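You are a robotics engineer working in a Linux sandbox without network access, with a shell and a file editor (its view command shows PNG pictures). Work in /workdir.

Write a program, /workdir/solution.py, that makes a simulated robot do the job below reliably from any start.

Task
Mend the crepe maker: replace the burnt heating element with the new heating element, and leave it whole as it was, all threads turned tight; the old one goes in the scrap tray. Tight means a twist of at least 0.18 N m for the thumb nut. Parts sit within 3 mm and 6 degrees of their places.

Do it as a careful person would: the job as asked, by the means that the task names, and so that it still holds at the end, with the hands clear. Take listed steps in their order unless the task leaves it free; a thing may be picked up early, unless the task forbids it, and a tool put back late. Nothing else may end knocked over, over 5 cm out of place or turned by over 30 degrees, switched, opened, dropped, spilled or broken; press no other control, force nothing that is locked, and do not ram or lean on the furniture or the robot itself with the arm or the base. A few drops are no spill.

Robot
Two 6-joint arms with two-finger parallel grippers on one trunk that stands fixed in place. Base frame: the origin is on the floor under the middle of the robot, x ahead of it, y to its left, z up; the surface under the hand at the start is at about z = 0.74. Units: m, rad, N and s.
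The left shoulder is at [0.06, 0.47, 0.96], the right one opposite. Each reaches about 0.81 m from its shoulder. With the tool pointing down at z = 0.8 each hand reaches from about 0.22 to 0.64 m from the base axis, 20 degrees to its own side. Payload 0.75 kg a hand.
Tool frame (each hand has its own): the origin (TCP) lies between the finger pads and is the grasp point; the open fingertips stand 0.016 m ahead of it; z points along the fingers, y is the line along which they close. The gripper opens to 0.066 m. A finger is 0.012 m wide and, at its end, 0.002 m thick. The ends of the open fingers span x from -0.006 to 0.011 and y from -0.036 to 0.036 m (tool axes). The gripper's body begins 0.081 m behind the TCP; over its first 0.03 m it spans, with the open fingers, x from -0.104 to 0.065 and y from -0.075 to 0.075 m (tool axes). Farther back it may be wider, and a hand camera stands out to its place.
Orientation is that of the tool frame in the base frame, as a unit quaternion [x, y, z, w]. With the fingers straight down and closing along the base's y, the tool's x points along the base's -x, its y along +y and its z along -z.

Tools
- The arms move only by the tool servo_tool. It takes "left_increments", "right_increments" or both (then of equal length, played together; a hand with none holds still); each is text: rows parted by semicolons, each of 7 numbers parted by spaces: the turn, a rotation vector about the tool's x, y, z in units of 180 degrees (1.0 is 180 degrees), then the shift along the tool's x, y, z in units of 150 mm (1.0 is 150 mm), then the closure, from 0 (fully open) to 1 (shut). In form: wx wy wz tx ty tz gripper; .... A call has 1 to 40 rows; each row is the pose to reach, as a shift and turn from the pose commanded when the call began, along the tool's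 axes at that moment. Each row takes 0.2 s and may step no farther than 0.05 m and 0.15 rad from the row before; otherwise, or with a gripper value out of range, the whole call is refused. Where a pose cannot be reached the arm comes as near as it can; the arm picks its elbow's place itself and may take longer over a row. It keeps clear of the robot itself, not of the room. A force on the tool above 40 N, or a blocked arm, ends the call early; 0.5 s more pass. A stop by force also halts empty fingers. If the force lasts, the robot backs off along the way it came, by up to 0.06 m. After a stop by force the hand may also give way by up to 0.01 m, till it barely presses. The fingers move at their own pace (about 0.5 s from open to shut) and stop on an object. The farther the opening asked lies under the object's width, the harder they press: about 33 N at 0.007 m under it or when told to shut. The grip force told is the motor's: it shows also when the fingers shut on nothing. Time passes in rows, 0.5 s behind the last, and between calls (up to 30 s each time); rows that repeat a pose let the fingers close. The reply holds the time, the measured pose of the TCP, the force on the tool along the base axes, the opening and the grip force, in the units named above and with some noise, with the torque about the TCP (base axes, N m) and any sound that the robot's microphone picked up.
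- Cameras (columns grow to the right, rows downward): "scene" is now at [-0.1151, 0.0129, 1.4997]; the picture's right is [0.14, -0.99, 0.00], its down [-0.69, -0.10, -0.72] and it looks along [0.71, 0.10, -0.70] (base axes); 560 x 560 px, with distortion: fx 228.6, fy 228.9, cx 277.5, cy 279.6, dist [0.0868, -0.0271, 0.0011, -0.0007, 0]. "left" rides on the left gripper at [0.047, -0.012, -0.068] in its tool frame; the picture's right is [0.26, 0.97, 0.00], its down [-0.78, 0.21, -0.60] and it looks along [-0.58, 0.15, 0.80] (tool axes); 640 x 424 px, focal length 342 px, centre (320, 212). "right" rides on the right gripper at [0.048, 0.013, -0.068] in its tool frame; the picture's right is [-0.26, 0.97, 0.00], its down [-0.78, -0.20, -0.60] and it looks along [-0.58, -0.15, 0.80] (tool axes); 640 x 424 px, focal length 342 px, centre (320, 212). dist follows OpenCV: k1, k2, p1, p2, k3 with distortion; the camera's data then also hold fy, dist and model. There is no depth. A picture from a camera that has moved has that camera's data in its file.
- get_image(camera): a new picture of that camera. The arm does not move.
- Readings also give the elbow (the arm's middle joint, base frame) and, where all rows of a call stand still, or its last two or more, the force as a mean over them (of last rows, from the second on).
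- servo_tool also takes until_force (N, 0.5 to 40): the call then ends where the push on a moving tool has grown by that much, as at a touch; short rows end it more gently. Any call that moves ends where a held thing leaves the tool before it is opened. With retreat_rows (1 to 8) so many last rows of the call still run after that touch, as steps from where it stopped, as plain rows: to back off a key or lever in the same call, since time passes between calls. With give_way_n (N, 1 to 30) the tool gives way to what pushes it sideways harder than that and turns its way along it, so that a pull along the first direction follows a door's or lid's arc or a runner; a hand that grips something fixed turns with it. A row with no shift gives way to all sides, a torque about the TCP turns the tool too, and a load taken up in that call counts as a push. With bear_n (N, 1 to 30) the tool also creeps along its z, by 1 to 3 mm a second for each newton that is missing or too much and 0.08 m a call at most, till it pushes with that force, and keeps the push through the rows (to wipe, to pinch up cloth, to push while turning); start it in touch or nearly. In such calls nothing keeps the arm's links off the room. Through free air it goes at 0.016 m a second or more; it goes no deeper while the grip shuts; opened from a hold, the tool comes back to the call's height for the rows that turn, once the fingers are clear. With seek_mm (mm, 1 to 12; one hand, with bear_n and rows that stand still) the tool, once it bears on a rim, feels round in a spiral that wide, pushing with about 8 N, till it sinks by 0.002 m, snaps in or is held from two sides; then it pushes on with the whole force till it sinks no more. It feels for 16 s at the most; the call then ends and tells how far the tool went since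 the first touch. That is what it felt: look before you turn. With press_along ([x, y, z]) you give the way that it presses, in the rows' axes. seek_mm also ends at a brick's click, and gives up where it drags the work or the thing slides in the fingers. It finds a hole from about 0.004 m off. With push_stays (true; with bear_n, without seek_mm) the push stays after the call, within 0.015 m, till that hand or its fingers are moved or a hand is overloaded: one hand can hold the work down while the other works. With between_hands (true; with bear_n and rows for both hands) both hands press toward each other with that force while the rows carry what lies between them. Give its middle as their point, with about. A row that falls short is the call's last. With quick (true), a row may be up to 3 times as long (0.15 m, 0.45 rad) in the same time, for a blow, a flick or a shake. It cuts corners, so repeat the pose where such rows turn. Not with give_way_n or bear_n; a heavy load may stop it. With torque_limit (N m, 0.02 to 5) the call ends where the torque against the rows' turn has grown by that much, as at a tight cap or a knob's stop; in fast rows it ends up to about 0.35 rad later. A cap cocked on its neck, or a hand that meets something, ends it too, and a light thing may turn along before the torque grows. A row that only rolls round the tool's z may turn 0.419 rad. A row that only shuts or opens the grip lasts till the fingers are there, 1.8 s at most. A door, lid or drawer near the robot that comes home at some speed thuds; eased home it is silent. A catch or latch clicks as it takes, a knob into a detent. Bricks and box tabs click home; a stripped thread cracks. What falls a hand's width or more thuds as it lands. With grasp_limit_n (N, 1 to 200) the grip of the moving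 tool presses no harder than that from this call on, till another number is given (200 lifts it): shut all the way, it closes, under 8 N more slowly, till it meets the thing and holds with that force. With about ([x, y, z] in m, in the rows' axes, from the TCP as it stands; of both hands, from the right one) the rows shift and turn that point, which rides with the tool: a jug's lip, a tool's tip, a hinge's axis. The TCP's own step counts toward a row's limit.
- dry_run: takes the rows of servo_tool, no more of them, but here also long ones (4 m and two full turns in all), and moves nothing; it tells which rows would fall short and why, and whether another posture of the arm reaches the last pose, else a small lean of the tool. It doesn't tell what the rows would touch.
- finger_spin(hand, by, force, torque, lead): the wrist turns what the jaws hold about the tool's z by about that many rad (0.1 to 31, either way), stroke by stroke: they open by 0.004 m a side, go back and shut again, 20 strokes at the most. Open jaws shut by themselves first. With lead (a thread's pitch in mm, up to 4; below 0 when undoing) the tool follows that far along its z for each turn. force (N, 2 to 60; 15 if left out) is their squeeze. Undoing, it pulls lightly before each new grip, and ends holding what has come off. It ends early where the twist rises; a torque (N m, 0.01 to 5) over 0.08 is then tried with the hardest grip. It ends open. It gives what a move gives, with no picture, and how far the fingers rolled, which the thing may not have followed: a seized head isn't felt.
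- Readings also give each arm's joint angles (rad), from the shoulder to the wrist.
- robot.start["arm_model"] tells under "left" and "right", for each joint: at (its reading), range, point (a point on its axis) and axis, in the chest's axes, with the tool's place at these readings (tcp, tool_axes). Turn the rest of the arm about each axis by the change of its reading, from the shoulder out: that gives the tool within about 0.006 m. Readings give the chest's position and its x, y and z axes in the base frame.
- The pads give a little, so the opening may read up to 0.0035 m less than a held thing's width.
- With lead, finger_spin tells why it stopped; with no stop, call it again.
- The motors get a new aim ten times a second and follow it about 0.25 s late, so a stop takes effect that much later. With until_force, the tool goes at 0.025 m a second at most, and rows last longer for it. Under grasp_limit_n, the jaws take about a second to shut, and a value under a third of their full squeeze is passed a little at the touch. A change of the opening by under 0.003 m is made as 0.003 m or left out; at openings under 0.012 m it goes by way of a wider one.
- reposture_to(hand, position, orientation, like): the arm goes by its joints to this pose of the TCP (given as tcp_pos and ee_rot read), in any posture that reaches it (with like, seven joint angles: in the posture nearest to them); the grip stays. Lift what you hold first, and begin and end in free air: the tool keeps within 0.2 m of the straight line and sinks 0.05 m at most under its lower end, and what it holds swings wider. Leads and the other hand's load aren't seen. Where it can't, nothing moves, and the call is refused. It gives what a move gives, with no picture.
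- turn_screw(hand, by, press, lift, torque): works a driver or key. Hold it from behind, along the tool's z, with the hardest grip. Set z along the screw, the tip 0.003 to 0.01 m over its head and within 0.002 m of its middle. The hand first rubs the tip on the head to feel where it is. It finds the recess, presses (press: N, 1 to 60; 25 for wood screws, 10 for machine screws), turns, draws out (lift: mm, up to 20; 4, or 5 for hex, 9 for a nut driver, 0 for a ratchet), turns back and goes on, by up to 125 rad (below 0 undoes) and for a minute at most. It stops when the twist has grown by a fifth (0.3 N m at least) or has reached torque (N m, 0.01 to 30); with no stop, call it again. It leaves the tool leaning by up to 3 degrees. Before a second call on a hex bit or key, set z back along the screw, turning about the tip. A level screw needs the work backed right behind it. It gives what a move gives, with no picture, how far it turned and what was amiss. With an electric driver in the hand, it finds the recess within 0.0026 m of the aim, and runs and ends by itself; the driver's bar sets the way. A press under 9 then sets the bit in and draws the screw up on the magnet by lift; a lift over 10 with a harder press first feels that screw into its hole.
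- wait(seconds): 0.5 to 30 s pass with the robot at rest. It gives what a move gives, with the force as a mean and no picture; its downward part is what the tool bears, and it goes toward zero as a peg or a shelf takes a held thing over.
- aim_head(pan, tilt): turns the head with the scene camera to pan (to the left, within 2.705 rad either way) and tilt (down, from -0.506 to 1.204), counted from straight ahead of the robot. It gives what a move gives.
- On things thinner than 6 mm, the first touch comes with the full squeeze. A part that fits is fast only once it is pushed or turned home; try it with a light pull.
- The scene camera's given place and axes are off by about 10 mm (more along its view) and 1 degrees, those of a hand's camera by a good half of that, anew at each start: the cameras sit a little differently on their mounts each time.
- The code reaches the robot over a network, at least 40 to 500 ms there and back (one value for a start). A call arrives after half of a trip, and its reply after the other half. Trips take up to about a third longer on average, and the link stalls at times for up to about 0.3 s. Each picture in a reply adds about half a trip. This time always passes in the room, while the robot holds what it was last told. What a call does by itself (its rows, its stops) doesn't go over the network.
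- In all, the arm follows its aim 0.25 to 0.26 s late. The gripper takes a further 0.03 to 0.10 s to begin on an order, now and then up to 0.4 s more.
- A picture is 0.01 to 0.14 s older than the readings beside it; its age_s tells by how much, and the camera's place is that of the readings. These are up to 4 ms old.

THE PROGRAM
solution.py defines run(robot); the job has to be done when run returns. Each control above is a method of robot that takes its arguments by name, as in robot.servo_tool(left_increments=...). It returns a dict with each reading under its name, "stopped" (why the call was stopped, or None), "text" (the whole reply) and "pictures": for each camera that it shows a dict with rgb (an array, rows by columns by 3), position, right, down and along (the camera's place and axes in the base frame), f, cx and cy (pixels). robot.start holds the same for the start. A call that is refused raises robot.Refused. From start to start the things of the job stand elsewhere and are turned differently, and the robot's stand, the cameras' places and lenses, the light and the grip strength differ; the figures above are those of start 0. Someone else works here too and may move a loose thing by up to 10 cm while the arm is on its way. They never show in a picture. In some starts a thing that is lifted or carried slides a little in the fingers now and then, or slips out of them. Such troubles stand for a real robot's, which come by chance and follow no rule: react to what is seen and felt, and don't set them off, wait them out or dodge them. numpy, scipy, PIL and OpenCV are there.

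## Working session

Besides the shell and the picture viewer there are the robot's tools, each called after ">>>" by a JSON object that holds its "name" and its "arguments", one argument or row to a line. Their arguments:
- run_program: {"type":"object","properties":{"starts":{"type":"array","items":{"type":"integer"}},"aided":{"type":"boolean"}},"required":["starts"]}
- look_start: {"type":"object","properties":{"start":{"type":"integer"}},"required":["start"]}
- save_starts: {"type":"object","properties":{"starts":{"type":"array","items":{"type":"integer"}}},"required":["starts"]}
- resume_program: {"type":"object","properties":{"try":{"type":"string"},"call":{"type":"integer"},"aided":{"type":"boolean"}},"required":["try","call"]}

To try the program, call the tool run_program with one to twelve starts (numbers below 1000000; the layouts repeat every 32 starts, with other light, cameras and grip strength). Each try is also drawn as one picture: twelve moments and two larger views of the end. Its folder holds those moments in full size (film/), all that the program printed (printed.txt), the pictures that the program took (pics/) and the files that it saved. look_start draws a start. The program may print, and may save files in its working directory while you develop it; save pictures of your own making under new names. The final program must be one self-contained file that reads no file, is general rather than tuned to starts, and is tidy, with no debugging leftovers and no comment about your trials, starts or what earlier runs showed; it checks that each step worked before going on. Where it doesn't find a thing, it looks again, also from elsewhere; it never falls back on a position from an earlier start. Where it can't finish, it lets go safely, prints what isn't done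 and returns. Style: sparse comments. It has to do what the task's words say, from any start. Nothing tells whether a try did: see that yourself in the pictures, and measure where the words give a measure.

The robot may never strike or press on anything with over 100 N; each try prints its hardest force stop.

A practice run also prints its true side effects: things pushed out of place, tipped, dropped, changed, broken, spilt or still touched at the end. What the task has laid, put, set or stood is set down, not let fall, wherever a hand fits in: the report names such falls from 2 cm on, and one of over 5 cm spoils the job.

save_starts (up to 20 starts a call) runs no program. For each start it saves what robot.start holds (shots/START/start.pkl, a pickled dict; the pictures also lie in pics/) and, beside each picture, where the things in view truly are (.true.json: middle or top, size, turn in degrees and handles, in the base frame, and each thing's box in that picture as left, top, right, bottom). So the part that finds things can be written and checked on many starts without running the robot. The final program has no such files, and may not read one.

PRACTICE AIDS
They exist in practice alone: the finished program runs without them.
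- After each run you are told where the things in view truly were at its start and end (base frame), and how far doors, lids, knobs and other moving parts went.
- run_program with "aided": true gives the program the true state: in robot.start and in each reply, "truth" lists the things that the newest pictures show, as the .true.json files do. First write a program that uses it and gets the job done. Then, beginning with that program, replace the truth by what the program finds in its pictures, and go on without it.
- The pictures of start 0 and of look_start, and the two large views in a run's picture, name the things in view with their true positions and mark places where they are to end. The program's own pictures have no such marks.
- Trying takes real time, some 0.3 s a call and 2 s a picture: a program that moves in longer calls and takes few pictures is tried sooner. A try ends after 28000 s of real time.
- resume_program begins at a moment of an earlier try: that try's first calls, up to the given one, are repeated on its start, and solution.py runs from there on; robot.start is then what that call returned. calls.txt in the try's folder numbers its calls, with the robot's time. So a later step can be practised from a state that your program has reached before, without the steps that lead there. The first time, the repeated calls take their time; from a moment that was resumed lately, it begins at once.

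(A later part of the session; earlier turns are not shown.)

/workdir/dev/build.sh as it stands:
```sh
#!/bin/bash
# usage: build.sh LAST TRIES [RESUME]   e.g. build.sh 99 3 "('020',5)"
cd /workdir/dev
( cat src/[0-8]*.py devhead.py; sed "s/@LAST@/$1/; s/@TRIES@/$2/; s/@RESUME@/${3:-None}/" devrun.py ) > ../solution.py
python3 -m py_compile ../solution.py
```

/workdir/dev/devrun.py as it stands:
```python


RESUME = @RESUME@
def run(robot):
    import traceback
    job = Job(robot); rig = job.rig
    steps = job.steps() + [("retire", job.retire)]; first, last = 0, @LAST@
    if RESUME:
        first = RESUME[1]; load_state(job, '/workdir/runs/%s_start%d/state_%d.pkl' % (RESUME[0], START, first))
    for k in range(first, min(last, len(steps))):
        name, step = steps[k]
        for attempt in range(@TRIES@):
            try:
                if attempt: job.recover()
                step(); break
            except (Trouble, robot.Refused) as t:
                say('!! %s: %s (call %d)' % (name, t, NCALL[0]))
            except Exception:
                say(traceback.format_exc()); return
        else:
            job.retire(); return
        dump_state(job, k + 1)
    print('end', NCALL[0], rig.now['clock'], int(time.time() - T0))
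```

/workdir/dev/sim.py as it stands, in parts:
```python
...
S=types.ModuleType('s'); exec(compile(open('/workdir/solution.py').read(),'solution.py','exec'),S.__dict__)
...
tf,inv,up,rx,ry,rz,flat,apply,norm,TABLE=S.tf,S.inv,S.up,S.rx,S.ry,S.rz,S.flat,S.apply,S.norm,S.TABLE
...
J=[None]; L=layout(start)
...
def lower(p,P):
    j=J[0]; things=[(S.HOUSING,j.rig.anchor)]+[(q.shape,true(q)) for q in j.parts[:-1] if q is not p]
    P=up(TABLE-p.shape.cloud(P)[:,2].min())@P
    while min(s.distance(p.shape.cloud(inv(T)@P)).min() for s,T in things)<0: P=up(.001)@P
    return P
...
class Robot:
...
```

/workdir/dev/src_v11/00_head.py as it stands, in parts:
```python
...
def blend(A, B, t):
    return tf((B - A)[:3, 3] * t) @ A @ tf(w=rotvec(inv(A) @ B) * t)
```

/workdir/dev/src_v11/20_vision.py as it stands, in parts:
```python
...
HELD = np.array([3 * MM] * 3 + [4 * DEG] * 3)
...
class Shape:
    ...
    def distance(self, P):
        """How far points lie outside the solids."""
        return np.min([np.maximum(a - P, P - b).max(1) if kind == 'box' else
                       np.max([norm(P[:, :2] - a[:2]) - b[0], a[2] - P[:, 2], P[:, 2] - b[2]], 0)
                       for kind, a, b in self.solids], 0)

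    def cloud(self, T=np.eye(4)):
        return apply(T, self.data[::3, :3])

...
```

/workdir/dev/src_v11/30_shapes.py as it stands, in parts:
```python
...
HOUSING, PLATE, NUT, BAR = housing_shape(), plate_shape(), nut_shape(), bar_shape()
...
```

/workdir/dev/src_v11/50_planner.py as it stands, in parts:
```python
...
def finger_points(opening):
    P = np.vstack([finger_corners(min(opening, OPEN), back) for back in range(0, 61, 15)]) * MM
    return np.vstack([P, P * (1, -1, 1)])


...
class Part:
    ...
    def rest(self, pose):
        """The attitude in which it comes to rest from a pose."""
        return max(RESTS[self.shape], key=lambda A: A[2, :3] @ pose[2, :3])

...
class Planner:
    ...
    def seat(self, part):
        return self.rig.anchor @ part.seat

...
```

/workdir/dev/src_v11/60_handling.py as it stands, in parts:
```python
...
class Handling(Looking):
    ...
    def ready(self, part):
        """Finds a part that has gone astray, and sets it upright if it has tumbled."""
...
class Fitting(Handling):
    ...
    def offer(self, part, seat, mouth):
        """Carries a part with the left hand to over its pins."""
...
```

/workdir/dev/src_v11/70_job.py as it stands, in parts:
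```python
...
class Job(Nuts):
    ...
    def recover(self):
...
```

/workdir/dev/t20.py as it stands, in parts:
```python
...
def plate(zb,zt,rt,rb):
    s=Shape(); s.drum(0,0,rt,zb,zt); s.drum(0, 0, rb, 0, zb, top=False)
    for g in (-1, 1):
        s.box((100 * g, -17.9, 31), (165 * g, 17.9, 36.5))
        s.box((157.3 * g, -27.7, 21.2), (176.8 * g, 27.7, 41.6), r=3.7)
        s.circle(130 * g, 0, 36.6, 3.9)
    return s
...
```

```bash
cd /workdir; cat dev/devhead.py; cat dev/buildf.sh dev/buildd.sh; cat dev/devdrop.py; cat runs/030_start333/printed.txt; ls runs/030_start333 | head; sed -n 440,560p runs/030_start333/calls.txt | cut -c1-160
```

```text
# ---------------------------------------------------------------- development only
import pickle, os, time
np.set_printoptions(precision=4, suppress=True, linewidth=200)
LOGF = open('log.txt', 'a'); LOG = []; NPIC = [0]
def log(*a):
    print(*a, file=LOGF, flush=True)
def say(*a):
    log('**', *a)
    if str(a[0]).startswith(('!!', 'Trace')): print(*a)
def extra(r):
    return ' | '.join(l for l in r['text'].split('\n') if not l.startswith(('left_', 'right_', 'chest', 'head', 'clock')) and 'joints allow' not in l)
def mmdeg(T):
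    return np.round(twist(T) * [1e3, 1e3, 1e3, 1 / DEG, 1 / DEG, 1 / DEG], 1)
NCALL = [0]; T0 = time.time()
START = int(os.getcwd().split('start')[-1]) if 'start' in os.getcwd() else -1
def _call(self, tool, **kw):
    r = getattr(self.robot, tool)(**kw); NCALL[0] += 1
    self.now = {**self.now, **r}
    hs = [h for h in SIDE if h + '_increments' in kw or kw.get('hand') == h] or (list(SIDE) if tool == 'wait' else [])
    opts = {k: (v if 'incr' not in k else v.count(';') + 1) for k, v in kw.items()}
    s = '#%d %.1f %s %s' % (NCALL[0], r.get('clock', 0), tool[:6], ' '.join('%s=%s' % (k.replace('_increments', ''), v) for k, v in opts.items()))
    for h in hs:
        a = getattr(self, h)
        s += ' %s%s F%s T%s op %.1f/%.0f' % (h[0].upper(), np.round(a.pose[:3, 3] * 1e3, 1), r[h + '_force'], r[h + '_wrist_torque'], r[h + '_opening'] * 1e3, r[h + '_grip_force'])
    log(s, r.get('stopped') or '', extra(r), 'rt%d' % (time.time() - T0))
    return r
Rig.call = _call
def _picture(self, camera):
    r = self.robot.get_image(camera=camera); NCALL[0] += 1
    NPIC[0] += 1; self.now = {**self.now, **r}
    if NPIC[0] == 1: log(list(r))
    arm = getattr(self, camera, None)
    pickle.dump(dict(pic={**r['pictures'][camera], 'rgb': cv2.imencode('.jpg', r['pictures'][camera]['rgb'], [1, 95])[1]}, anchor=self.anchor, cam=camera, last={k: v for k, v in self.now.items() if k != 'pictures'}, truth=r.get('truth'), call=NCALL[0],
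                     mount=arm and arm.mount, error=arm and arm.error), open('v%03d.pkl' % NPIC[0], 'wb'))
    self.truth = r.get('truth')
    log('#%d pic %d %s' % (NCALL[0], NPIC[0], camera))
    return Picture(r['pictures'][camera])
Rig.picture = _picture
def dump_state(job, name):
    rig = job.rig; plain = lambda o: {k: (v.name if k == 'load' and v else v) for k, v in vars(o).items() if k not in ('rig', 'shape', 'foot', 'grips', 'upright', 'middle', 'turns', 'seat', 'spot', 'width', 'weight')}
    st = dict(arms={h: plain(getattr(rig, h)) for h in SIDE}, parts={p.name: plain(p) for p in job.parts}, home=job.home, table=job.table and vars(job.table), call=NCALL[0], rig={k: getattr(rig, k) for k in ('state', 'doubt', 'anchor')})
    pickle.dump(st, open('state_%s.pkl' % name, 'wb')); log('STATE', name, 'call', NCALL[0], 'rt', int(time.time() - T0))
def load_state(job, path):
    st = pickle.load(open(path, 'rb')); rig = job.rig
    for h in SIDE:
        arm = getattr(rig, h); vars(arm).update(st['arms'][h])
        arm.load = next((p for p in job.parts if p.name == arm.load), None)
    vars(rig).update(st['rig']); job.home = st['home']; job.table = Table.__new__(Table); vars(job.table).update(st['table'])
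    for p in job.parts: vars(p).update(st['parts'][p.name])
    NCALL[0] = st['call']
def things(rig, *names):
    return [t['centre'] + [t['yaw'], t['tilt']] for t in getattr(rig, 'truth', None) or [] if any(n in t['name'] for n in names) and 'centre' in t]
def truth(rig, name, t=None):
    return [flat(*x['centre'][:2], x['foot_top_z'][0], x['yaw'] * DEG) for x in (t or rig.truth) if x['name'] == name]

_play = Rig.play
def play(self, aims, free=False, **o):
    q0 = {a: (a.q, a.joints_of(a.aim)) for a in aims}
    r = _play(self, aims, free, **o)
    with open('moves.pkl', 'ab') as f:
        for a, p in aims.items():
            pickle.dump(dict(call=NCALL[0], arm=a.name, free=free, q0=q0[a][0], aim0=q0[a][1], cmd=[inverse(a.side, T) for T in p if np.ndim(T)], q=a.q, F=a.read('force'), T=a.read('wrist_torque'), ok=r, op=a.opening), f)
    return r
Rig.play = play
#!/bin/bash
# usage: buildf.sh PLATE [RESUME] [LAST]
cd /workdir/dev
( cat src/[0-8]*.py devhead.py; sed "s/@CHANCE@/0/; s/@PLATE@/$1/; s/@SEED@/1/" devdrop.py; cat devflip.py; sed "s/@LAST@/${3:-99}/; s/@TRIES@/6/; s/@RESUME@/${2:-None}/" devrun.py ) > ../solution.py
python3 -m py_compile ../solution.py
#!/bin/bash
# usage: buildd.sh CHANCE PLATE SEED [RESUME]
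cd /workdir/dev
( cat src/[0-8]*.py devhead.py; sed "s/@CHANCE@/$1/; s/@PLATE@/$2/; s/@SEED@/$3/" devdrop.py; sed "s/@LAST@/${5:-99}/; s/@TRIES@/6/; s/@RESUME@/${4:-None}/" devrun.py ) > ../solution.py
python3 -m py_compile ../solution.py


# deliberate drops, to practise the recovery
RNG = np.random.default_rng([START, @SEED@]); DROPPED = []
def fumble(rig, paths, loser, k):
    rows = {}
    for arm, path in paths.items():
        path = (path + path[-1:] * 6)[:k + 3]; loose = closure(arm.span + 0.005) if arm is loser else 1.0
        rows[arm.name + '_increments'] = arm.rows([(T, 1.0) for T in path[:k]] + [(T, loose) for T in path[k:]] + [(path[-1], 1.0)] * 3)
    say('!! FUMBLE', loser.load.name, loser.name, k); DROPPED.append(loser.load.name)
    rig.call('servo_tool', **rows)
    for arm in paths: arm.aim = arm.read_pose()
    part = loser.lost_load()
    if part: raise Trouble('the %s has slipped out of the fingers' % part.name)
_carry = Handling.carry
def carry(self, arm, P):
    if RNG.random() < @CHANCE@ and arm.load.name not in DROPPED and norm((P - arm.load_pose)[:3, 3]) > 0.08:
        hang = arm.pose[2, 3] - arm.load.shape.cloud(arm.load_pose)[:, 2].min()
        path = arm.route(arm.placing(P), max(CLEAR, TABLE + 0.14 + hang))
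        fumble(self.rig, {arm: path}, arm, min(33, int(RNG.random() ** 1.3 * len(path) * 0.8)))
    _carry(self, arm, P)
Handling.carry = carry
_bring = Fitting.bring
def bring(self, holes, *places, step=0.006, free=True):
    if len(holes) == 2 and self.new.fitted and step > 0.015 and 'plate' not in DROPPED and RNG.random() < @PLATE@:
        move = self.rig.move
        def hook(aims, free):
            self.rig.move = move
            fumble(self.rig, aims, self.arms[RNG.integers(2)], min(33, int(RNG.random() * len(aims[self.left]))))
        self.rig.move = hook
        _bring(self, holes, *places, step=step, free=free)
    _bring(self, holes, *places, step=step, free=free)
Fitting.bring = bring
put the plate back: the plate has slipped out of the fingers
screw the left thumb nut tight: the left thumb nut is not where it was
screw the left thumb nut tight: the left thumb nut has slipped out of the fingers
screw the left thumb nut tight: the maker is not where it was expected
the left thumb nut has slipped out of the fingers
screw the left thumb nut tight: the maker cannot be found
screw the left thumb nut tight: the maker cannot be found
screw the left thumb nut tight: the maker cannot be found
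Not done: screw the left thumb nut tight; screw the right thumb nut tight; lay the burnt element in the scrap tray; slide the maker back
calls.txt
film
film.png
pics
printed.txt
solution.py
440 932.5 s servo_tool
441 932.7 s get_image
442 933.5 s get_image
443 935.2 s servo_tool
444 935.4 s get_image
445 936.2 s get_image
446 938.1 s servo_tool
447 938.3 s get_image
448 939.1 s get_image
449 940.8 s servo_tool
450 941.0 s get_image
451 941.9 s get_image
452 943.4 s servo_tool
453 943.6 s get_image
454 944.4 s get_image
455 945.8 s servo_tool
456 946.1 s get_image
457 946.9 s get_image
458 948.4 s servo_tool
459 948.6 s get_image
460 949.4 s get_image
461 950.8 s servo_tool
462 952.0 s servo_tool
463 952.2 s get_image
464 953.0 s get_image
465 954.8 s servo_tool
466 955.1 s get_image
467 955.9 s get_image
468 957.5 s servo_tool
469 958.6 s servo_tool
470 960.6 s servo_tool
471 962.4 s servo_tool
472 962.6 s get_image
473 963.5 s get_image
474 972.7 s servo_tool
475 977.5 s servo_tool
476 977.7 s get_image
477 979.6 s servo_tool
478 982.1 s servo_tool
479 984.0 s servo_tool
480 984.3 s get_image
481 991.9 s servo_tool
482 992.2 s get_image
483 997.5 s servo_tool
484 997.7 s get_image
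485 1004.5 s servo_tool
486 1004.8 s get_image
487 1007.6 s servo_tool
488 1009.4 s servo_tool
489 1011.1 s servo_tool
490 1011.4 s get_image
491 1014.1 s servo_tool
492 1015.2 s servo_tool
493 1016.5 s servo_tool
494 1021.1 s servo_tool
495 1021.3 s get_image
496 1028.2 s servo_tool
497 1028.4 s get_image
498 1033.7 s servo_tool
499 1033.9 s get_image
500 1038.7 s servo_tool
501 1038.9 s get_image
502 1042.9 s servo_tool
503 1043.2 s get_image
504 1050.8 s servo_tool
505 1051.0 s get_image
506 1056.0 s servo_tool
507 1056.3 s get_image
508 1063.8 s servo_tool
509 1064.0 s get_image
510 1066.1 s servo_tool
511 1066.3 s get_image
512 1068.7 s servo_tool
513 1069.9 s servo_tool
514 1071.6 s servo_tool
515 1071.8 s get_image
516 1079.7 s servo_tool
517 1080.0 s get_image
518 1081.7 s servo_tool
519 1083.2 s servo_tool
520 1084.8 s servo_tool
521 1091.8 s servo_tool
522 1092.0 s get_image
523 1099.6 s servo_tool
524 1099.8 s get_image
525 1107.3 s servo_tool
526 1107.5 s get_image
527 1109.9 s servo_tool
528 1111.1 s servo_tool
529 1112.4 s servo_tool
530 1112.6 s get_image
531 1119.4 s servo_tool
532 1119.6 s get_image
533 1121.6 s servo_tool
534 1123.6 s servo_tool
535 1125.1 s servo_tool
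536 1128.9 s servo_tool
537 1129.1 s get_image
538 1136.8 s servo_tool
539 1137.0 s get_image
540 1142.9 s servo_tool
541 1143.1 s get_image
542 1145.8 s servo_tool
543 1146.7 s servo_tool
544 1147.8 s servo_tool
545 1149.6 s servo_tool
546 1149.8 s get_image
547 1153.9 s servo_tool
548 1154.2 s get_image
549 1156.4 s servo_tool
550 1159.8 s servo_tool
551 1164.6 s servo_tool
552 1164.8 s get_image
553 1172.0 s servo_tool
554 1172.2 s get_image
555 1176.3 s servo_tool
556 1176.5 s get_image
557 1181.0 s servo_tool
558 1181.2 s get_image
559 1187.0 s servo_tool
560 1188.4 s aim_head
```

```bash
cd /workdir/dev; cat sim.py; cat simall.sh rep.sh; cat t43.py t44.py t35.py
```

```text
"""Kinematic stand-in: runs solution.py against an ideal robot. usage: sim.py START [DROP_CHANCE SEED]"""
import sys,os,pickle,json,numpy as np,types,time
from scipy.spatial.transform import Rotation as Rot
start=int(sys.argv[1]); CH=float(sys.argv[2]) if len(sys.argv)>2 else 0; rng=np.random.default_rng([start,int(sys.argv[3]) if len(sys.argv)>3 else 0])
D='/tmp/sim_start'+os.environ.get('TAG',str(start)); os.makedirs(D,exist_ok=True); os.chdir(D)
for f in os.listdir('.'): os.remove(f)
S=types.ModuleType('s'); exec(compile(open('/workdir/solution.py').read(),'solution.py','exec'),S.__dict__)
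sys.path.insert(0,'/workdir/dev'); from lay import layout
from numpy import pi
tf,inv,up,rx,ry,rz,flat,apply,norm,TABLE=S.tf,S.inv,S.up,S.rx,S.ry,S.rz,S.flat,S.apply,S.norm,S.TABLE
class Refused(Exception): pass
J=[None]; L=layout(start)
tr=lambda n:flat(*L[n]['centre'][:2],TABLE,np.radians(L[n]['yaw']))
TB=pickle.load(open('/workdir/dev/tables.pkl','rb'))[start]
if os.environ.get('STATE'):
    st=pickle.load(open(os.environ['STATE'],'rb')); J_=float(os.environ.get('JIT',0)); jit=lambda:tf(np.r_[rng.normal(0,J_,2),0])
    TB=dict(table=st['table'],tray=jit()@st['parts']['scrap tray']['pose'],new=jit()@st['parts']['new element']['pose']); TB['table']['low']+=rng.normal(0,J_,2)
    tr=lambda n:st['home']
FL=float(os.environ.get('FLIP',0))
GAP=[(1,0)]; W={}; HELD={}; DROPS=[]
def true(p):
    for h,(q,rel) in HELD.items():
        if q is p:
            P=r.T[h]@rel; d=apply(P,p.spot)-apply(J[0].seat(p),p.spot)
            return up(-d[2])@P if p is J[0].new and norm(d[:2])<.01 and d[2]<0 else P
    return W[p] if p in W else J[0].seat(p)
def lower(p,P):
    j=J[0]; things=[(S.HOUSING,j.rig.anchor)]+[(q.shape,true(q)) for q in j.parts[:-1] if q is not p]
    P=up(TABLE-p.shape.cloud(P)[:,2].min())@P
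    while min(s.distance(p.shape.cloud(inv(T)@P)).min() for s,T in things)<0: P=up(.001)@P
    return P
def settle(p,P,thrown=False):
    j=J[0]; c=apply(P,p.middle); d=c-apply(j.seat(p),p.middle)
    if not thrown and norm(d[:2])<(.005 if d[2]>-.004 else .04) and d[2]<.016: W.pop(p,None); return
    t=S.tilt_of(P); b=np.arctan2(P[1,2],P[0,2])
    if thrown: c=c+np.r_[rng.normal(0,.025 if p.shape is S.NUT else .012,2),0]; c[:2]=np.clip(c[:2],j.table.low+.02,j.table.high-.02)
    if p.shape is S.NUT:
        t=rng.choice([0,.8,pi/2,pi/2,pi]) if thrown else 0 if t<.58 else .8 if t<1.1 else pi/2 if t<2.04 else pi
        A=rz(rng.uniform(0,7) if thrown else b)@ry(t)
    else:
        A=rz(np.arctan2(P[1,0],P[0,0])+thrown*rng.normal(0,.25))@rx(pi/2*(p.shape is S.BAR and (rng.random()<.5 if thrown else abs(P[2,1])>.89)))
    if p.shape is S.ELEMENT and (rng.random()<FL if thrown else P[2,2]<-.3): A=A@rz(pi*(P[2,2]<0))@p.rest(rx(pi))
    Q=lower(p,tf(c)@A@tf(-p.middle))
    if p.shape is not S.NUT and p.shape.cloud(Q)[:,2].min()>TABLE+.01 and thrown:
        Q=min((lower(p,tf(c)@tf(w=a*np.array([np.cos(k),np.sin(k),0]))@A@tf(-p.middle)) for a in(0,.15,.3,.45) for k in np.arange(8)*pi/4),key=lambda Q:apply(Q,p.middle)[2])
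    W[p]=Q
    if thrown: DROPS.append(p.name); S.log('DROP',p.name,np.round(apply(inv(j.rig.anchor)@Q,p.middle)*1e3),'tilt %.0f'%np.degrees(S.tilt_of(Q)))
class Robot:
    Refused=Refused
    def __init__(s):
        s.start=pickle.load(open(f'/workdir/shots/{start}/start.pkl','rb')); s.start['truth']=list(L.values())
        s.T={h:tf(s.start[h+'_tcp_pos'],Rot.from_quat(s.start[h+'_ee_rot']).as_rotvec()) for h in S.SIDE}; s.op={h:.066 for h in S.SIDE}; s.t=0; s.C=dict(s.T); s.rows=0; s.F=0
    def reply(s,**k):
        r=dict(s.start); r.update(text='',stopped=None,clock=s.t); r.update(k)
        for h in S.SIDE:
            r[h+'_tcp_pos']=list(s.T[h][:3,3]); r[h+'_ee_rot']=list(Rot.from_matrix(s.T[h][:3,:3]).as_quat()); r[h+'_opening']=s.op[h]; r[h+'_force']=[0,0,s.F]
            r[h+'_joint angles']=list(np.insert(S.inverse(S.SIDE[h],s.T[h]),2,0)); r[h+'_wrist_torque']=[0,0,0.5*(s.op[h]<.03)]
        return r
    def shut(s,h):
        j=J[0]; p=apply(s.T[h],S.PAD); c=[(norm(apply(j.rig.anchor,(g*.13,0,.1))-p),.0355,None) for g in(-1,1) if j.plate.fitted and .05<s.op[h]<.06]
        for part in j.parts[:-1]:
            P=true(part); w=part.span(inv(P)@s.T[h])
            c+=[(norm(apply(P,part.spot*(g,1,1)+(x,0,0))-p),w,part) for g in(-1,1) for x in((0,.03,-.03,.065,-.065) if part is j.bar else(0,))]
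        d,w,part=min(c,key=lambda c:c[0])
        if d>.014: return 0
        if part: HELD[h]=part,inv(s.T[h])@true(part)
        return w
    def drop(s,h,thrown=False):
        if h in HELD:
            p=HELD[h][0]; P=true(p); del HELD[h]
            if not HELD: settle(p,P,thrown)
    def servo_tool(s,**k):
        n=0; stopped='torque' if 'torque_limit' in k else None; s.F=0
        for h in S.SIDE:
            if h+'_increments' not in k: continue
            rows=[np.array(r.split(),float) for r in k[h+'_increments'].split(';')]; A=s.C[h]; B=A; qr=S.inverse(S.SIDE[h],s.T[h]); n=len(rows); q0=S.inverse(S.SIDE[h],A)
            assert n<=40
            if 'torque_limit' in k: rows=rows[:5]
            slip=h in HELD and n>7 and all(r[6]==1 for r in rows) and max(norm(r[3:6]) for r in rows)>.5 and DROPS.count(HELD[h][0].name)<2 and rng.random()<CH
            if slip: rows=rows[:1+int(rng.random()**1.5*n)]; stopped='left the tool'
            for r in rows:
                C=A@tf(r[3:6]*.15,r[:3]*pi); d=S.twist(inv(B)@C); B=C; q=S.inverse(S.SIDE[h],C)
                assert norm(d[:3])<=.05 and (norm(d[3:])<=.15 or (norm(d[3:5])<.003 and abs(d[5])<.419)),(h,d)
                assert np.all(q>S.LOW-.1) and np.all(q<S.HIGH+.1) and np.abs(q-q0).max()<.6,(h,q,q0); q0=q; qr=np.clip(qr,q-S.FRICTION*.9,q+S.FRICTION*.9)
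                g=S.body_gap(apply(C,np.vstack([S.finger_points(max(s.op[h],.01)),S.HAND_HULL]))); GAP[0]=min(GAP[0],(g,S.NCALL[0]))
                s.C[h]=B; s.T[h]=S.forward(S.SIDE[h],qr-getattr(J[0].rig,h).sag(qr)); o=.066*(1-r[6])
                if o>.001: s.drop(h); s.op[h]=o
                elif h not in HELD and s.op[h]>.001 and abs(s.op[h]-.0355)>1e-6: s.op[h]=s.shut(h)
                if h in HELD and HELD[h][0].shape is S.ELEMENT:
                    p=HELD[h][0]
                    while apply(true(p),S.RIM)[2]<TABLE+.003 and abs(HELD[h][1][1,0])>.9 and true(p)[2,1]<-.02: HELD[h]=p,HELD[h][1]@tf(S.SWIVEL)@rx(.01*np.sign(true(p)[2,2]))@tf(-S.SWIVEL)
            if slip: s.drop(h,True); s.op[h]=0
            if stopped and 'tool' in stopped: s.C[h]=s.T[h]
            if h in HELD and HELD[h][0] is J[0].plate and len(HELD)==1 and (lower(J[0].plate,true(J[0].plate))-true(J[0].plate))[2,3]>0: s.F=12
        s.t+=.2*n+.7; s.rows+=n
        return s.reply(stopped=stopped)
    def get_image(s,camera):
        p=dict(s.start['pictures'][camera])
        if camera in S.SIDE:
            C=s.T[camera]@S.MOUNT[camera]; p.update(position=C[:3,3],right=C[:3,0],down=C[:3,1],along=C[:3,2]); p['rgb']=p['rgb'][:40,:40]
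        return s.reply(pictures={camera:p})
    def wait(s,seconds): s.t+=seconds; return s.reply()
    def aim_head(s,**k): return s.reply()
_find=S.find
def find(pic,shape,T,*a,**k):
    if pic.w==560 and J[0].home is None: return _find(pic,shape,T,*a,**k)
    ps=[p for p in J[0].parts if p.shape is shape]
    if ps:
        p=min(ps,key=lambda p:norm(apply(true(p)-T,p.middle))); P=true(p)
        if shape is S.NUT: P=tf(apply(P,p.middle))@tf(w=Rot.align_vectors([P[:3,2]],[T[:3,2]])[0].as_rotvec())@tf(w=S.rotvec(T))@tf(-p.middle)
        elif shape is not S.ELEMENT: P=min((P@tf(p.middle)@t@tf(-p.middle) for t in(np.eye(4),rz(pi),rx(pi),ry(pi))),key=lambda Q:norm(S.rotvec(inv(Q)@T)))
        if norm(apply(P-T,p.middle))>.025 or norm(S.rotvec(inv(P)@T))>.4: return S.Fit(inv(pic.pose)@T,np.eye(6),.2,20.)
        T=P
    return S.Fit(inv(pic.pose)@T,np.eye(6)*1e6,1.,200.)
S.find=find
def scan(pic,shape,poses,size,*a,**k):
    if pic.w==560: return [tr('crepe maker housing')]
    return [true(p) for p in J[0].parts if shape in(p.shape,S.CORES.get(p.shape)) and np.abs(apply(true(p)-poses[0],p.middle)[:2]).max()<size]
S.scan=scan; S.spin=lambda pic,shape,core,T:T; S.in_view=lambda *a:1; S.Picture.blank=lambda *a:None
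S.Arm.find_mount=lambda s:True
_p=S.Arm.pressing; S.Arm.pressing=lambda s,T,f:_p(s,T,f if f[2]>0 else -8*S.Z)
def rt(s,pic):
    if s.home is None: s.rig.anchor=tr('crepe maker housing')
    t=S.Table.__new__(S.Table); vars(t).update(TB['table']); t.tray=TB['tray']; t.rings=lambda:[S.levelled(W[p],p.middle) for p in(s.new,s.old) if p in W]; return t
S.Job.read_table=rt
S.dump_state=lambda j,k:S.log('STATE',k,S.NCALL,r.t)
S.say=lambda *a:(S.log('**',*a),print(start,*a) if str(a[0]).startswith(('!!','Trace')) and 'slipped' not in a[0] else 0)
_init=S.Job.__init__
def init(s,r):
    _init(s,r); J[0]=s; W[s.new]=flat(*TB['new'][:2,3],TABLE,S.yaw_of(TB['new'])); W[s.tray]=TB['tray']
S.Job.__init__=init
t0=time.time(); r=Robot(); S.run(r); print(start,'left out:',[p.name for p in W if p not in(J[0].old,J[0].tray)],round(r.t),'s',S.NCALL,S.NPIC,len(DROPS),'drops','cpu %.0f'%(time.time()-t0),'gap %.0f call %d'%(GAP[0][0]*1e3,GAP[0][1]))
if os.environ.get('POST'): exec(open(os.environ['POST']).read())
#!/bin/bash
# simall.sh [DROP SEED]: the stand-in on the tables that real runs measured
export OMP_NUM_THREADS=1
for f in /workdir/runs/${RUNS:-01[4-9]}_*/state_1.pkl; do s=${f#*start}; s=${s%/*}; echo $((s%32)) $f $s; done | xargs -P2 -L1 bash -c 'TAG=$2 STATE=$1 python3 sim.py $0 '"$*"' 2>&1 | sed "s/^/$2:/"'
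#!/bin/bash
echo "ok $(grep -c 'left out: \[\]' /tmp/o.txt) of $(grep -c 'left out' /tmp/o.txt)"; grep -vE 'left out: \[\]|:end ' /tmp/o.txt | cut -c1-150 | awk -F'(' '!s[$1]++' | head -${1:-14}
from t35 import *
import sys
run,a,b=sys.argv[1],int(sys.argv[2]),int(sys.argv[3]); k=int(sys.argv[4]) if len(sys.argv)>4 else 1
names=sorted(f[:-4] for f in os.listdir(f'/workdir/runs/{run}/pics') if f.endswith('png'))
ims=[]
for n in [n for n in names if a<=int(n[:3])<=b][::k]:
    im=cv2.resize(np.ascontiguousarray(raw(run,n)['rgb'][...,::-1]),(352,233)); cv2.putText(im,n,(5,18),0,.55,(0,255,255),2); ims.append(im)
cv2.imwrite(sys.argv[5] if len(sys.argv)>5 else '/tmp/a.png',mont(ims,4)); print(len(ims))
from t35 import *
def mnt(run,names,side='left'):
    prior, spread = inv(MOUNT[side]), np.array([6 * MM] * 3 + [0.4 * DEG] * 3); stiff = np.diag(spread ** -2)
    for opening,n in zip((OPEN,.036),names):
        pic,shape=Picture(raw(run,n)),fingers_shape(opening)
        starts = [T for z in range(-21, 22, 3) for T in swing(pic, shape, up(z * MM) @ prior, reach=80, keep=1)] if opening == OPEN else [prior]
        fit = max((refine(pic, shape, T, stiff, prior=prior) for T in starts), key=lambda f: f.count); prior, stiff = fit.T, stiff + fit.info
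    return inv(prior)
MK=Shape().join(HOUSING); MK.join(ELEMENT,np.array((0,0,.066))); MK.join(BAR,np.array((0,0,.0744)))
def maker(pic,near):
    poses=[tf((*near,TABLE))@A for A in attitudes(range(-130,-60,7),[0])]
    return max((find(pic,MK,T,ROUGH,reach=84) for T in scan(pic,MK,poses,.08,5)),key=lambda f:f.count)
if __name__=='__main__':
  ims=[]
  for run,names,near in (('029_start318',(332,371,412,452),(.41,.225)),('028_start263',(346,395),(.47,.235))):
    L=sorted(f[:-4] for f in os.listdir(f'/workdir/runs/{run}/pics') if f.endswith('left.png')); m=mnt(run,L[1:3])
    for n in names:
        pic=Picture(raw(run,f'{n}_left')); mask_fingers(pic,m,.0365)
        f=maker(pic,near); M=pic.pose@f.T; seat=M@up(.0744)
        fit = find(pic, BAR, seat, TRACKED * (1, 1, 1, 3, 3, 3), [(HOUSING, M)])
        f2=refine(pic,BAR,inv(pic.pose)@seat,TRACKED*.3,[(HOUSING,f.T)])
        print(run,n,'maker %.2f %d'%(f.share,f.count),'bar %.2f %d'%(fit.share,fit.count),mmdeg(inv(seat)@pic.pose@fit.T),'tight %.2f %d'%(f2.share,f2.count),mmdeg(inv(seat)@pic.pose@f2.T))
        ims.append(draw(pic,[(BAR,inv(pic.pose)@seat,(0,255,0)),(BAR,fit.T,(0,0,255))],1.1,str(n)))
  cv2.imwrite('/tmp/a.png',mont(ims,2))
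from lib import *
def raw(run,name):
    d=json.load(open(f'/workdir/runs/{run}/pics/{name}.json')); d['rgb']=cv2.imread(f'/workdir/runs/{run}/pics/{name}.png')[...,::-1]; return d
def mount(run,names,side='left'):
    prior, spread = inv(MOUNT[side]), np.array([4 * MM] * 3 + [0.4 * DEG] * 3); stiff = np.diag(spread ** -2); ims=[]
    for opening,n in zip((OPEN,.036),names):
        pic,shape=Picture(raw(run,n)),fingers_shape(opening)
        starts = swing(pic, shape, prior, zooms=(0.88, 0.94, 1, 1.06, 1.12), keep=8) if opening == OPEN else [prior]
        fit = max((refine(pic, shape, T, stiff, prior=prior) for T in starts), key=lambda f: f.count)
        print(run,n,'%.2f'%fit.share,mmdeg(MOUNT[side]@fit.T)); prior, stiff = fit.T, stiff + fit.info
        ims.append(draw(pic,[(shape,fit.T,(0,255,0))],1,n))
    return inv(prior),ims
if __name__=='__main__':
    run='023_start242'; print(sorted(os.listdir(f'/workdir/runs/{run}/pics'))[6:20:2])
    m,ims=mount(run,['004_left','009_left'])
    pic=Picture(raw(run,'144_left')); ims.append(draw(pic,[(fingers_shape(.04),inv(m),(0,255,0))],1,'144'))
    p=handpic('020_start218',27); ims.append(draw(p,[(fingers_shape(.04),inv(p.d['mount']),(0,255,0))],1,'218'))
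    cv2.imwrite('/tmp/a.png',mont(ims,2))
```

```bash
cd /workdir/dev; python3 t43.py 030_start333 521 612 1 /tmp/a.png; sed -n 1,200p src/30*
```

```text
33


# ---------------------------------------------------------------- the things, in mm

MOUNT = {'left': tf((0.0476, -0.0126, -0.068), (-0.5435, -0.4183, 1.2643)),
         'right': tf((0.0476, 0.0126, -0.068), (-0.4479, -0.5818, 1.759))}


def finger_corners(opening, back):
    """The four corners of a finger's cross-section, back mm behind its tip."""
    y, z = opening / 2 / MM, 16 - back
    return np.array([(x, y + thick, z) for thick in (0.099 * back, 2.08 + 0.432 * back)
                     for x in (7.73 + 0.203 * back, -2.06 - 0.359 * back)])


def fingers_shape(opening):
    s = Shape(1.0)
    for mirror in ((1, 1, 1), (1, -1, 1)):
        tip, near, mid, far = (finger_corners(opening, back) * mirror for back in (0, 1, 26, 40))
        s.line(tip[0], tip[1])
        s.line(near[1], far[1])
        s.line(near[2], mid[2])
    return s


def mask_fingers(pic, mount, opening):
    for mirror in ((1, 1, 1), (1, -1, 1)):
        base = np.array([(x, opening / 2 / MM + y, z) for x in (-25, 30) for y in (4, 32) for z in (-22, -55)])
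        for P in (np.vstack([finger_corners(opening, back) for back in (0, 62)]), base):
            uv = pic.project(apply(inv(mount), P * mirror * MM))
            hull = cv2.convexHull(np.clip(uv, -5000, 5000).astype(np.int32))
            cv2.fillConvexPoly(pic.free, hull, 0)
            cv2.polylines(pic.free, [hull], True, 0, 7)


def housing_shape():
    s = Shape()
    s.box((-148, -117.9, 4.2), (148, 117.9, 60.8), r=3.5)
    for g in (-1, 1):
        s.line((147.7 * g, -114, 58.8), (147.7 * g, 114, 58.8))
        s.line((-144, 117.6 * g, 58.8), (144, 117.6 * g, 58.8))
    s.circle(0, 0, 60.5, 99.8)
    for x in (-130, 130):
        s.drum(x, 0, 11.9, 60.5, 103.4)
        s.drum(x, 0, 2.85, 103.4, 122, foot=False, top=False)
    s.drum(0, 0, 9, 61.5, 74.6, top=False)
    s.drum(0, 0, 2.85, 74.6, 97.5, foot=False, top=False)
    s.box((-21.8, -89.8, 60.5), (21.8, -60.2, 65.8), foot=False)
    return s


def disc_shape():
    s = Shape()
    s.drum(0, 0, 109.4, 34.8, 42.8)
    s.drum(0, 0, 107.4, 0, 34.8, top=False)
    return s


def plate_shape():
    s = disc_shape()
    for g in (-1, 1):
        s.box((100 * g, -17.9, 31), (165 * g, 17.9, 36.5))
        s.box((157.3 * g, -27.7, 21.2), (176.8 * g, 27.7, 41.6), r=3.7)
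        s.circle(130 * g, 0, 36.6, 3.9)
    return s


def nut_shape():
    s = Shape(1.0)
    s.drum(0, 0, 13.75, 6.3, 18.1)
    s.drum(0, 0, 7.6, 0, 6.3, top=False)
    for z in (0, 18.1):
        s.circle(0, 0, z, 3.05)
    return s


def nut_pieces():
    """A nut's wheel, its hole and its boss, each by itself."""
    wheel, hole, boss = Shape(1.0), Shape(0.5), Shape(1.0)
    wheel.drum(0, 0, 13.75, 6.3, 18.1)
    boss.drum(0, 0, 7.6, 0, 6.3)
    for z in (0, 18.1):
        hole.circle(0, 0, z, 3.05)
    hole.solids = boss.solids = boss.solids + wheel.solids
    return wheel, hole, boss


def bar_shape():
    s = Shape()
    s.box((-79.7, -10, 0), (79.7, 10, 10))
    for x in (-50, 0, 50):
        for z in (0, 10):
            s.circle(x, 0, z, 3.63)
    return s


def ring_shape():
    s = Shape()
    for side in (-1, 1):
        s.circle(0, 0, 4.2, 71.9, r=3.9, side=side)
    return s


def element_shape():
    s = ring_shape()
    s.weight = 2.5
    s.box((-19.9, -87.8, 0.5), (19.9, -62.1, 24.6))
    for x in (-9, 9):
        s.circle(x, -75.1, 0.5, 3.15)
    return s


def tray_shape():
    s = Shape(3.0)
    s.box((-110, -107.5, 0), (110, 107.5, 22))
    return s


def patch(x, y0, y1):
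    """Points that cover a rectangle on the table."""
    axes = [np.linspace(a, b, int((b - a) / 18) + 2) for a, b in ((-x, x), (y0, y1))]
    return np.stack(np.meshgrid(*axes, [0.0]), -1).reshape(-1, 3) * MM


def hoops(*radii):
    angles = [np.linspace(0, 2 * np.pi, int(r / 2.5) + 2)[1:] for r in radii]
    return np.vstack([r * MM * np.c_[np.cos(a), np.sin(a), 0 * a] for r, a in zip(radii, angles)])


def attitudes(yaws, pitches, rolls=(0,)):
    return [rz(yaw * DEG) @ ry(pitch * DEG) @ rx(roll * DEG) for roll in rolls for pitch in pitches for yaw in yaws]


HOUSING, PLATE, NUT, BAR = housing_shape(), plate_shape(), nut_shape(), bar_shape()
ELEMENT, TRAY = element_shape(), tray_shape()
WHEEL, HOLE, BOSS = nut_pieces()

# For finding a thing anew: its round core, its middle, and the ways in which it may have come to lie.
CORES = {ELEMENT: ring_shape(), PLATE: disc_shape()}
MIDDLES = {NUT: 12.2 * MM * Z, BAR: 5 * MM * Z, ELEMENT: 4.2 * MM * Z, PLATE: 33 * MM * Z, TRAY: 11 * MM * Z}
RESTS = {NUT: attitudes([0], (0, 46, 90, 180)), BAR: attitudes([0], [0], (0, 90)),
         ELEMENT: attitudes([0], [0]) + attitudes([0], [180], [7])}
FLIP = {shape: tf(MIDDLES[shape]) @ ry(np.pi) @ tf(-MIDDLES[shape]) for shape in (NUT, ELEMENT)}
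ATTITUDES = {NUT: attitudes([0], (0, 180)) + attitudes(range(0, 360, 30), (46, 90)),
             BAR: attitudes(range(0, 180, 8), (0, -22, 22, -45, 45), (0, 90)),
             ELEMENT: [A for k in range(6) for A in attitudes(np.linspace(0, 360, 5 * k + 2)[1:], [13 * k])],
             PLATE: attitudes([0], [0]) + attitudes(range(0, 360, 45), (12, 24)),
             TRAY: attitudes(range(0, 90, 8), [0])}
```

View /tmp/a.png

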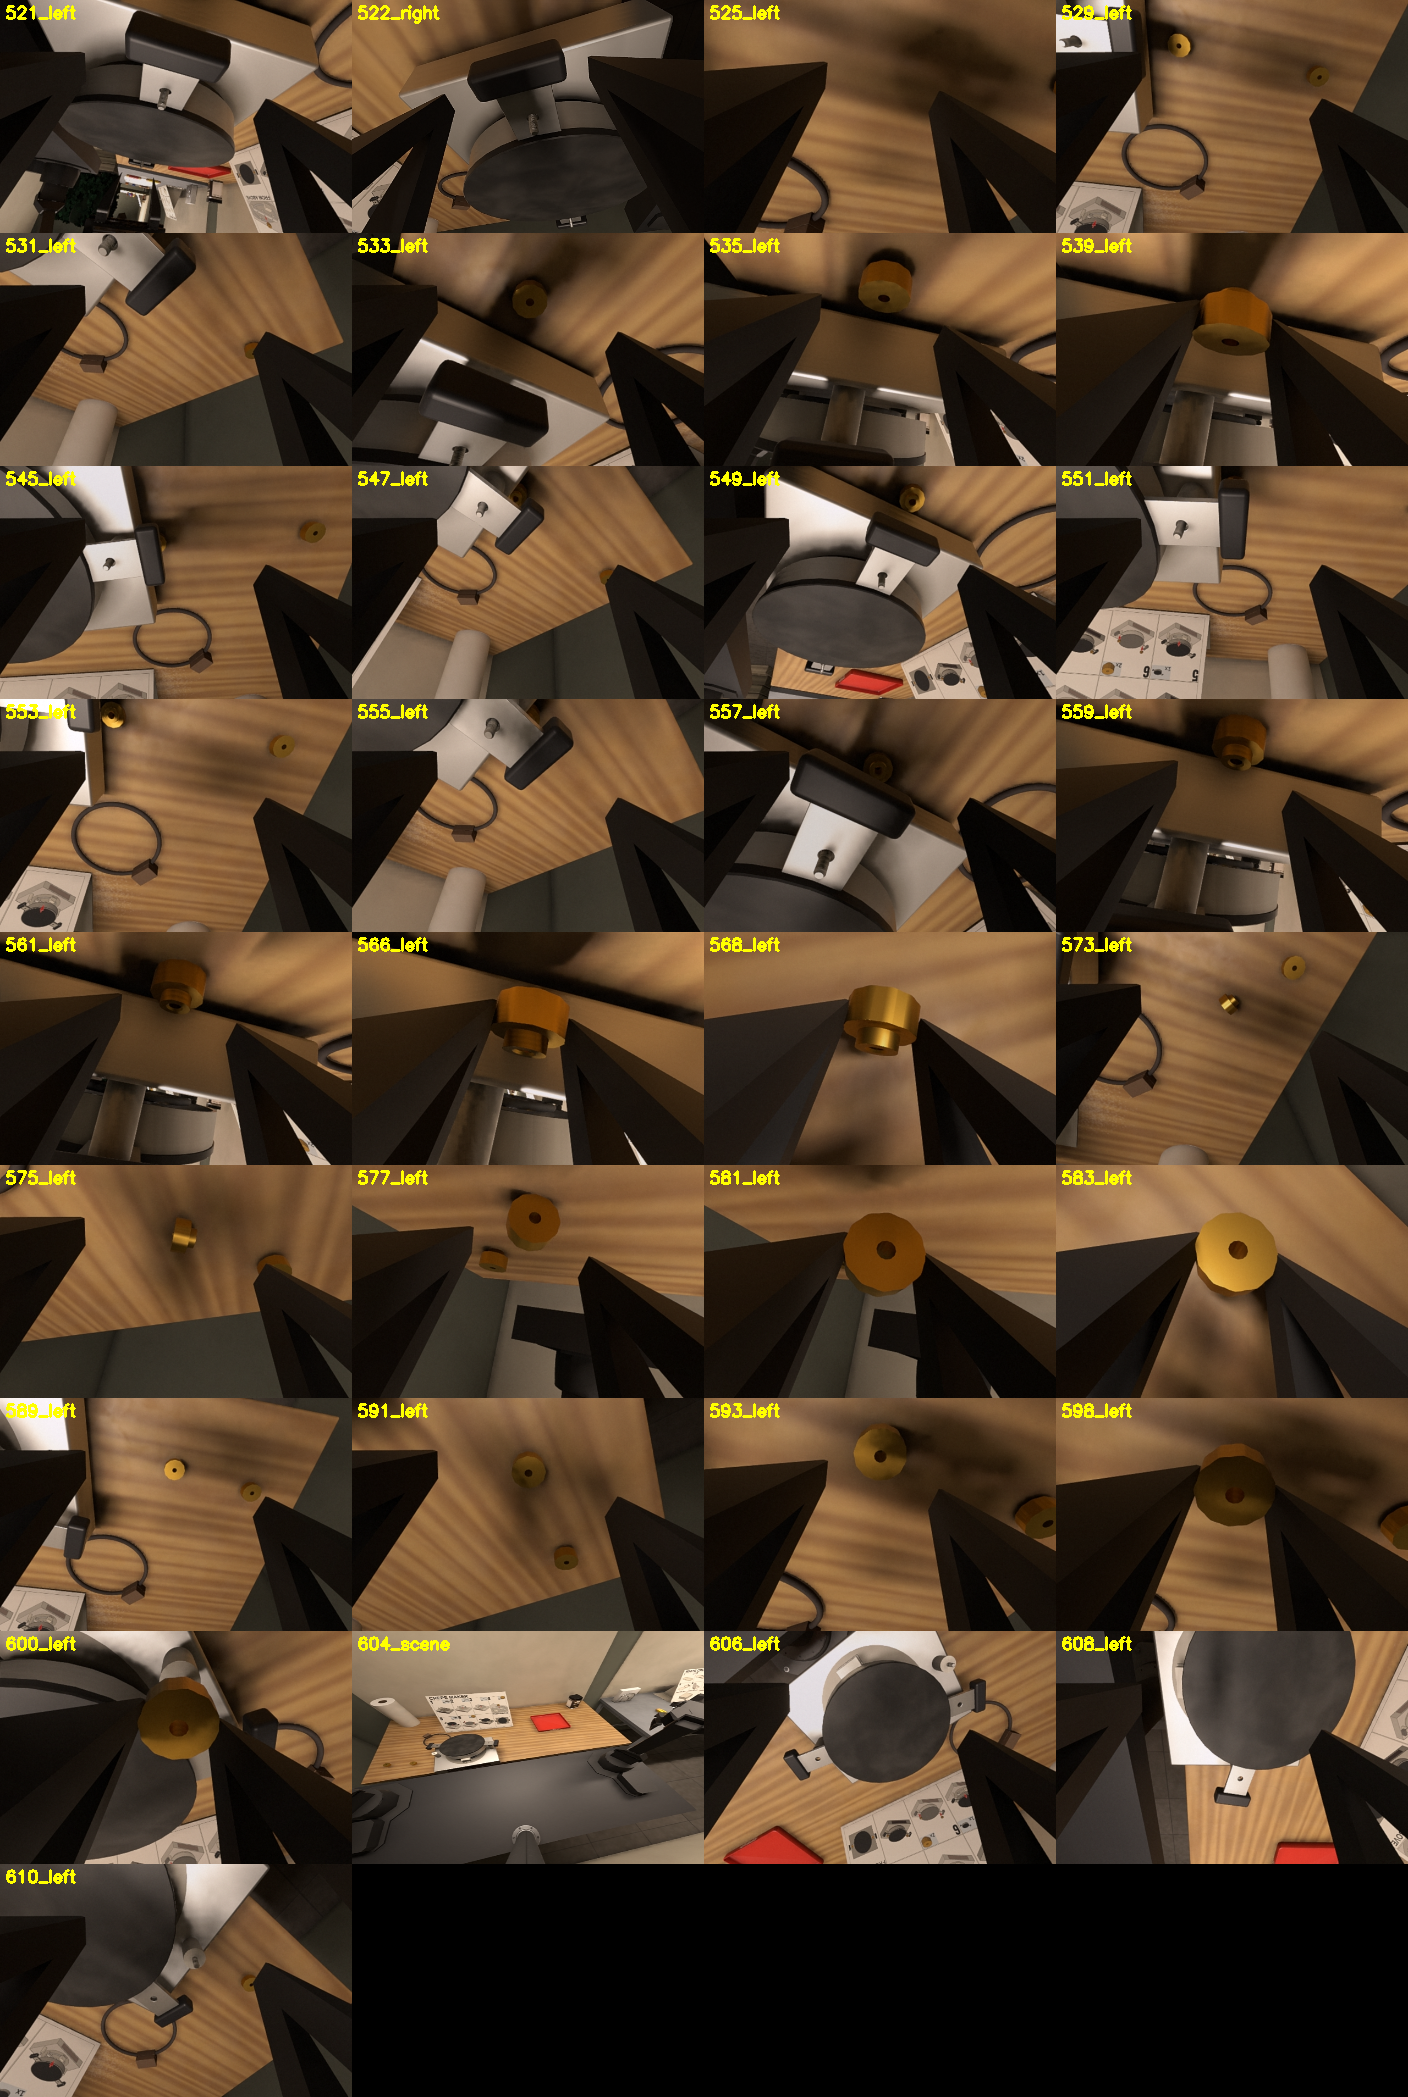

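```bash
cd /workdir/dev; ls ../runs/02[02]_*/state_13.pkl; cat > under.py <<'EOF'
# POST hook for sim.py: parts laid close under the handle; least distance of fingers and load to the fitted plate
j=J[0]; MIN=[1]
_st=Robot.servo_tool
def watch(s,**k):
    if j.plate.fitted and len([h for h in S.SIDE if h+'_increments' in k])==1:
        h=next(h for h in S.SIDE if h+'_increments' in k); A=s.C[h]; prev=A
        for row in k[h+'_increments'].split(';'):
            row=np.array(row.split(),float); C=A@tf(row[3:6]*.15,row[:3]*pi)
            for t in(.25,.5,.75,1):
                T=S.blend(prev,C,t); pts=apply(T,S.finger_points(max(.066*(1-row[6]),.027)))
                if h in HELD: pts=np.vstack([pts,HELD[h][0].shape.cloud(T@HELD[h][1])])
                if not(.05<.066*(1-row[6])<.06 or abs(s.op[h]-.0355)<1e-6): MIN[0]=min(MIN[0],S.PLATE.distance(apply(inv(j.seat(j.plate)),pts)).min())
            prev=C
    return _st(s,**k)
Robot.servo_tool=watch
class Done(Exception): pass
M0=j.rig.anchor.copy(); nut=j.nuts[0]; keep=dict(W); out=[]
for n in range(int(os.environ.get('N',12))):
    j.rig.anchor=M0.copy(); W.clear(); W.update(keep); MIN[0]=1; HELD.clear()
    for a in j.arms: a.load=None
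    x,y,t=-rng.uniform(.163,.19),rng.uniform(-.045,.045),rng.choice([0,0,.8,pi/2,pi])
    W[nut]=lower(nut,M0@tf((x,y,0))@rz(rng.uniform(0,7))@ry(t)@tf(-nut.middle))
    nut.pose,nut.fitted,nut.astray=W[nut],False,True; tr_=[]
    for k in range(6):
        try:
            if k: j.recover()
            j.ready(nut); j.offer(nut,j.seat(nut)@rz(pi/2-.8),.04); break
        except S.Trouble as e: tr_.append(str(e)[:40])
    else: tr_.append('FAILED')
    print(start,'x %.0f y %.0f tilt %.1f  gap %.1f'%(x*1e3,y*1e3,t,MIN[0]*1e3),tr_)
    for a in j.arms: a.load=None; a.grip=0.
    HELD.clear(); j.rest(*j.arms)
EOF
./build.sh 13 6; export OMP_NUM_THREADS=1; for s in 218 ; do f=$(ls ../runs/02[02]_start$s/state_1.pkl | head -1); TAG=$s STATE=$(realpath $f) POST=/workdir/dev/under.py timeout 500 python3 sim.py $((s%32)); done
```

```text
../runs/020_start197/state_13.pkl
../runs/020_start199/state_13.pkl
../runs/020_start202/state_13.pkl
../runs/020_start203/state_13.pkl
../runs/020_start204/state_13.pkl
../runs/020_start206/state_13.pkl
../runs/020_start211/state_13.pkl
../runs/020_start213/state_13.pkl
../runs/020_start218/state_13.pkl
../runs/020_start222/state_13.pkl
../runs/020_start223/state_13.pkl
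end 321 525.3 20
26 left out: ['left thumb nut', 'right thumb nut'] 525 s [321] [126] 0 drops cpu 21 gap 17 call 45
26 x -169 y 10 tilt 0.0  gap -8.2 []
26 x -180 y 16 tilt 0.0  gap -7.2 []
26 x -180 y -3 tilt 0.0  gap -7.4 []
26 x -171 y -20 tilt 0.0  gap -7.4 []
26 x -183 y 16 tilt 0.0  gap -6.4 []
26 x -190 y 11 tilt 0.8  gap -0.6 []
26 x -186 y -45 tilt 0.0  gap 3.2 []
26 x -173 y 21 tilt 0.0  gap -7.2 []
26 x -169 y -1 tilt 3.1  gap -7.9 []
26 x -180 y 39 tilt 3.1  gap 1.1 []
26 x -170 y 35 tilt 0.0  gap -3.9 []
26 x -174 y 11 tilt 0.0  gap -7.6 []
```

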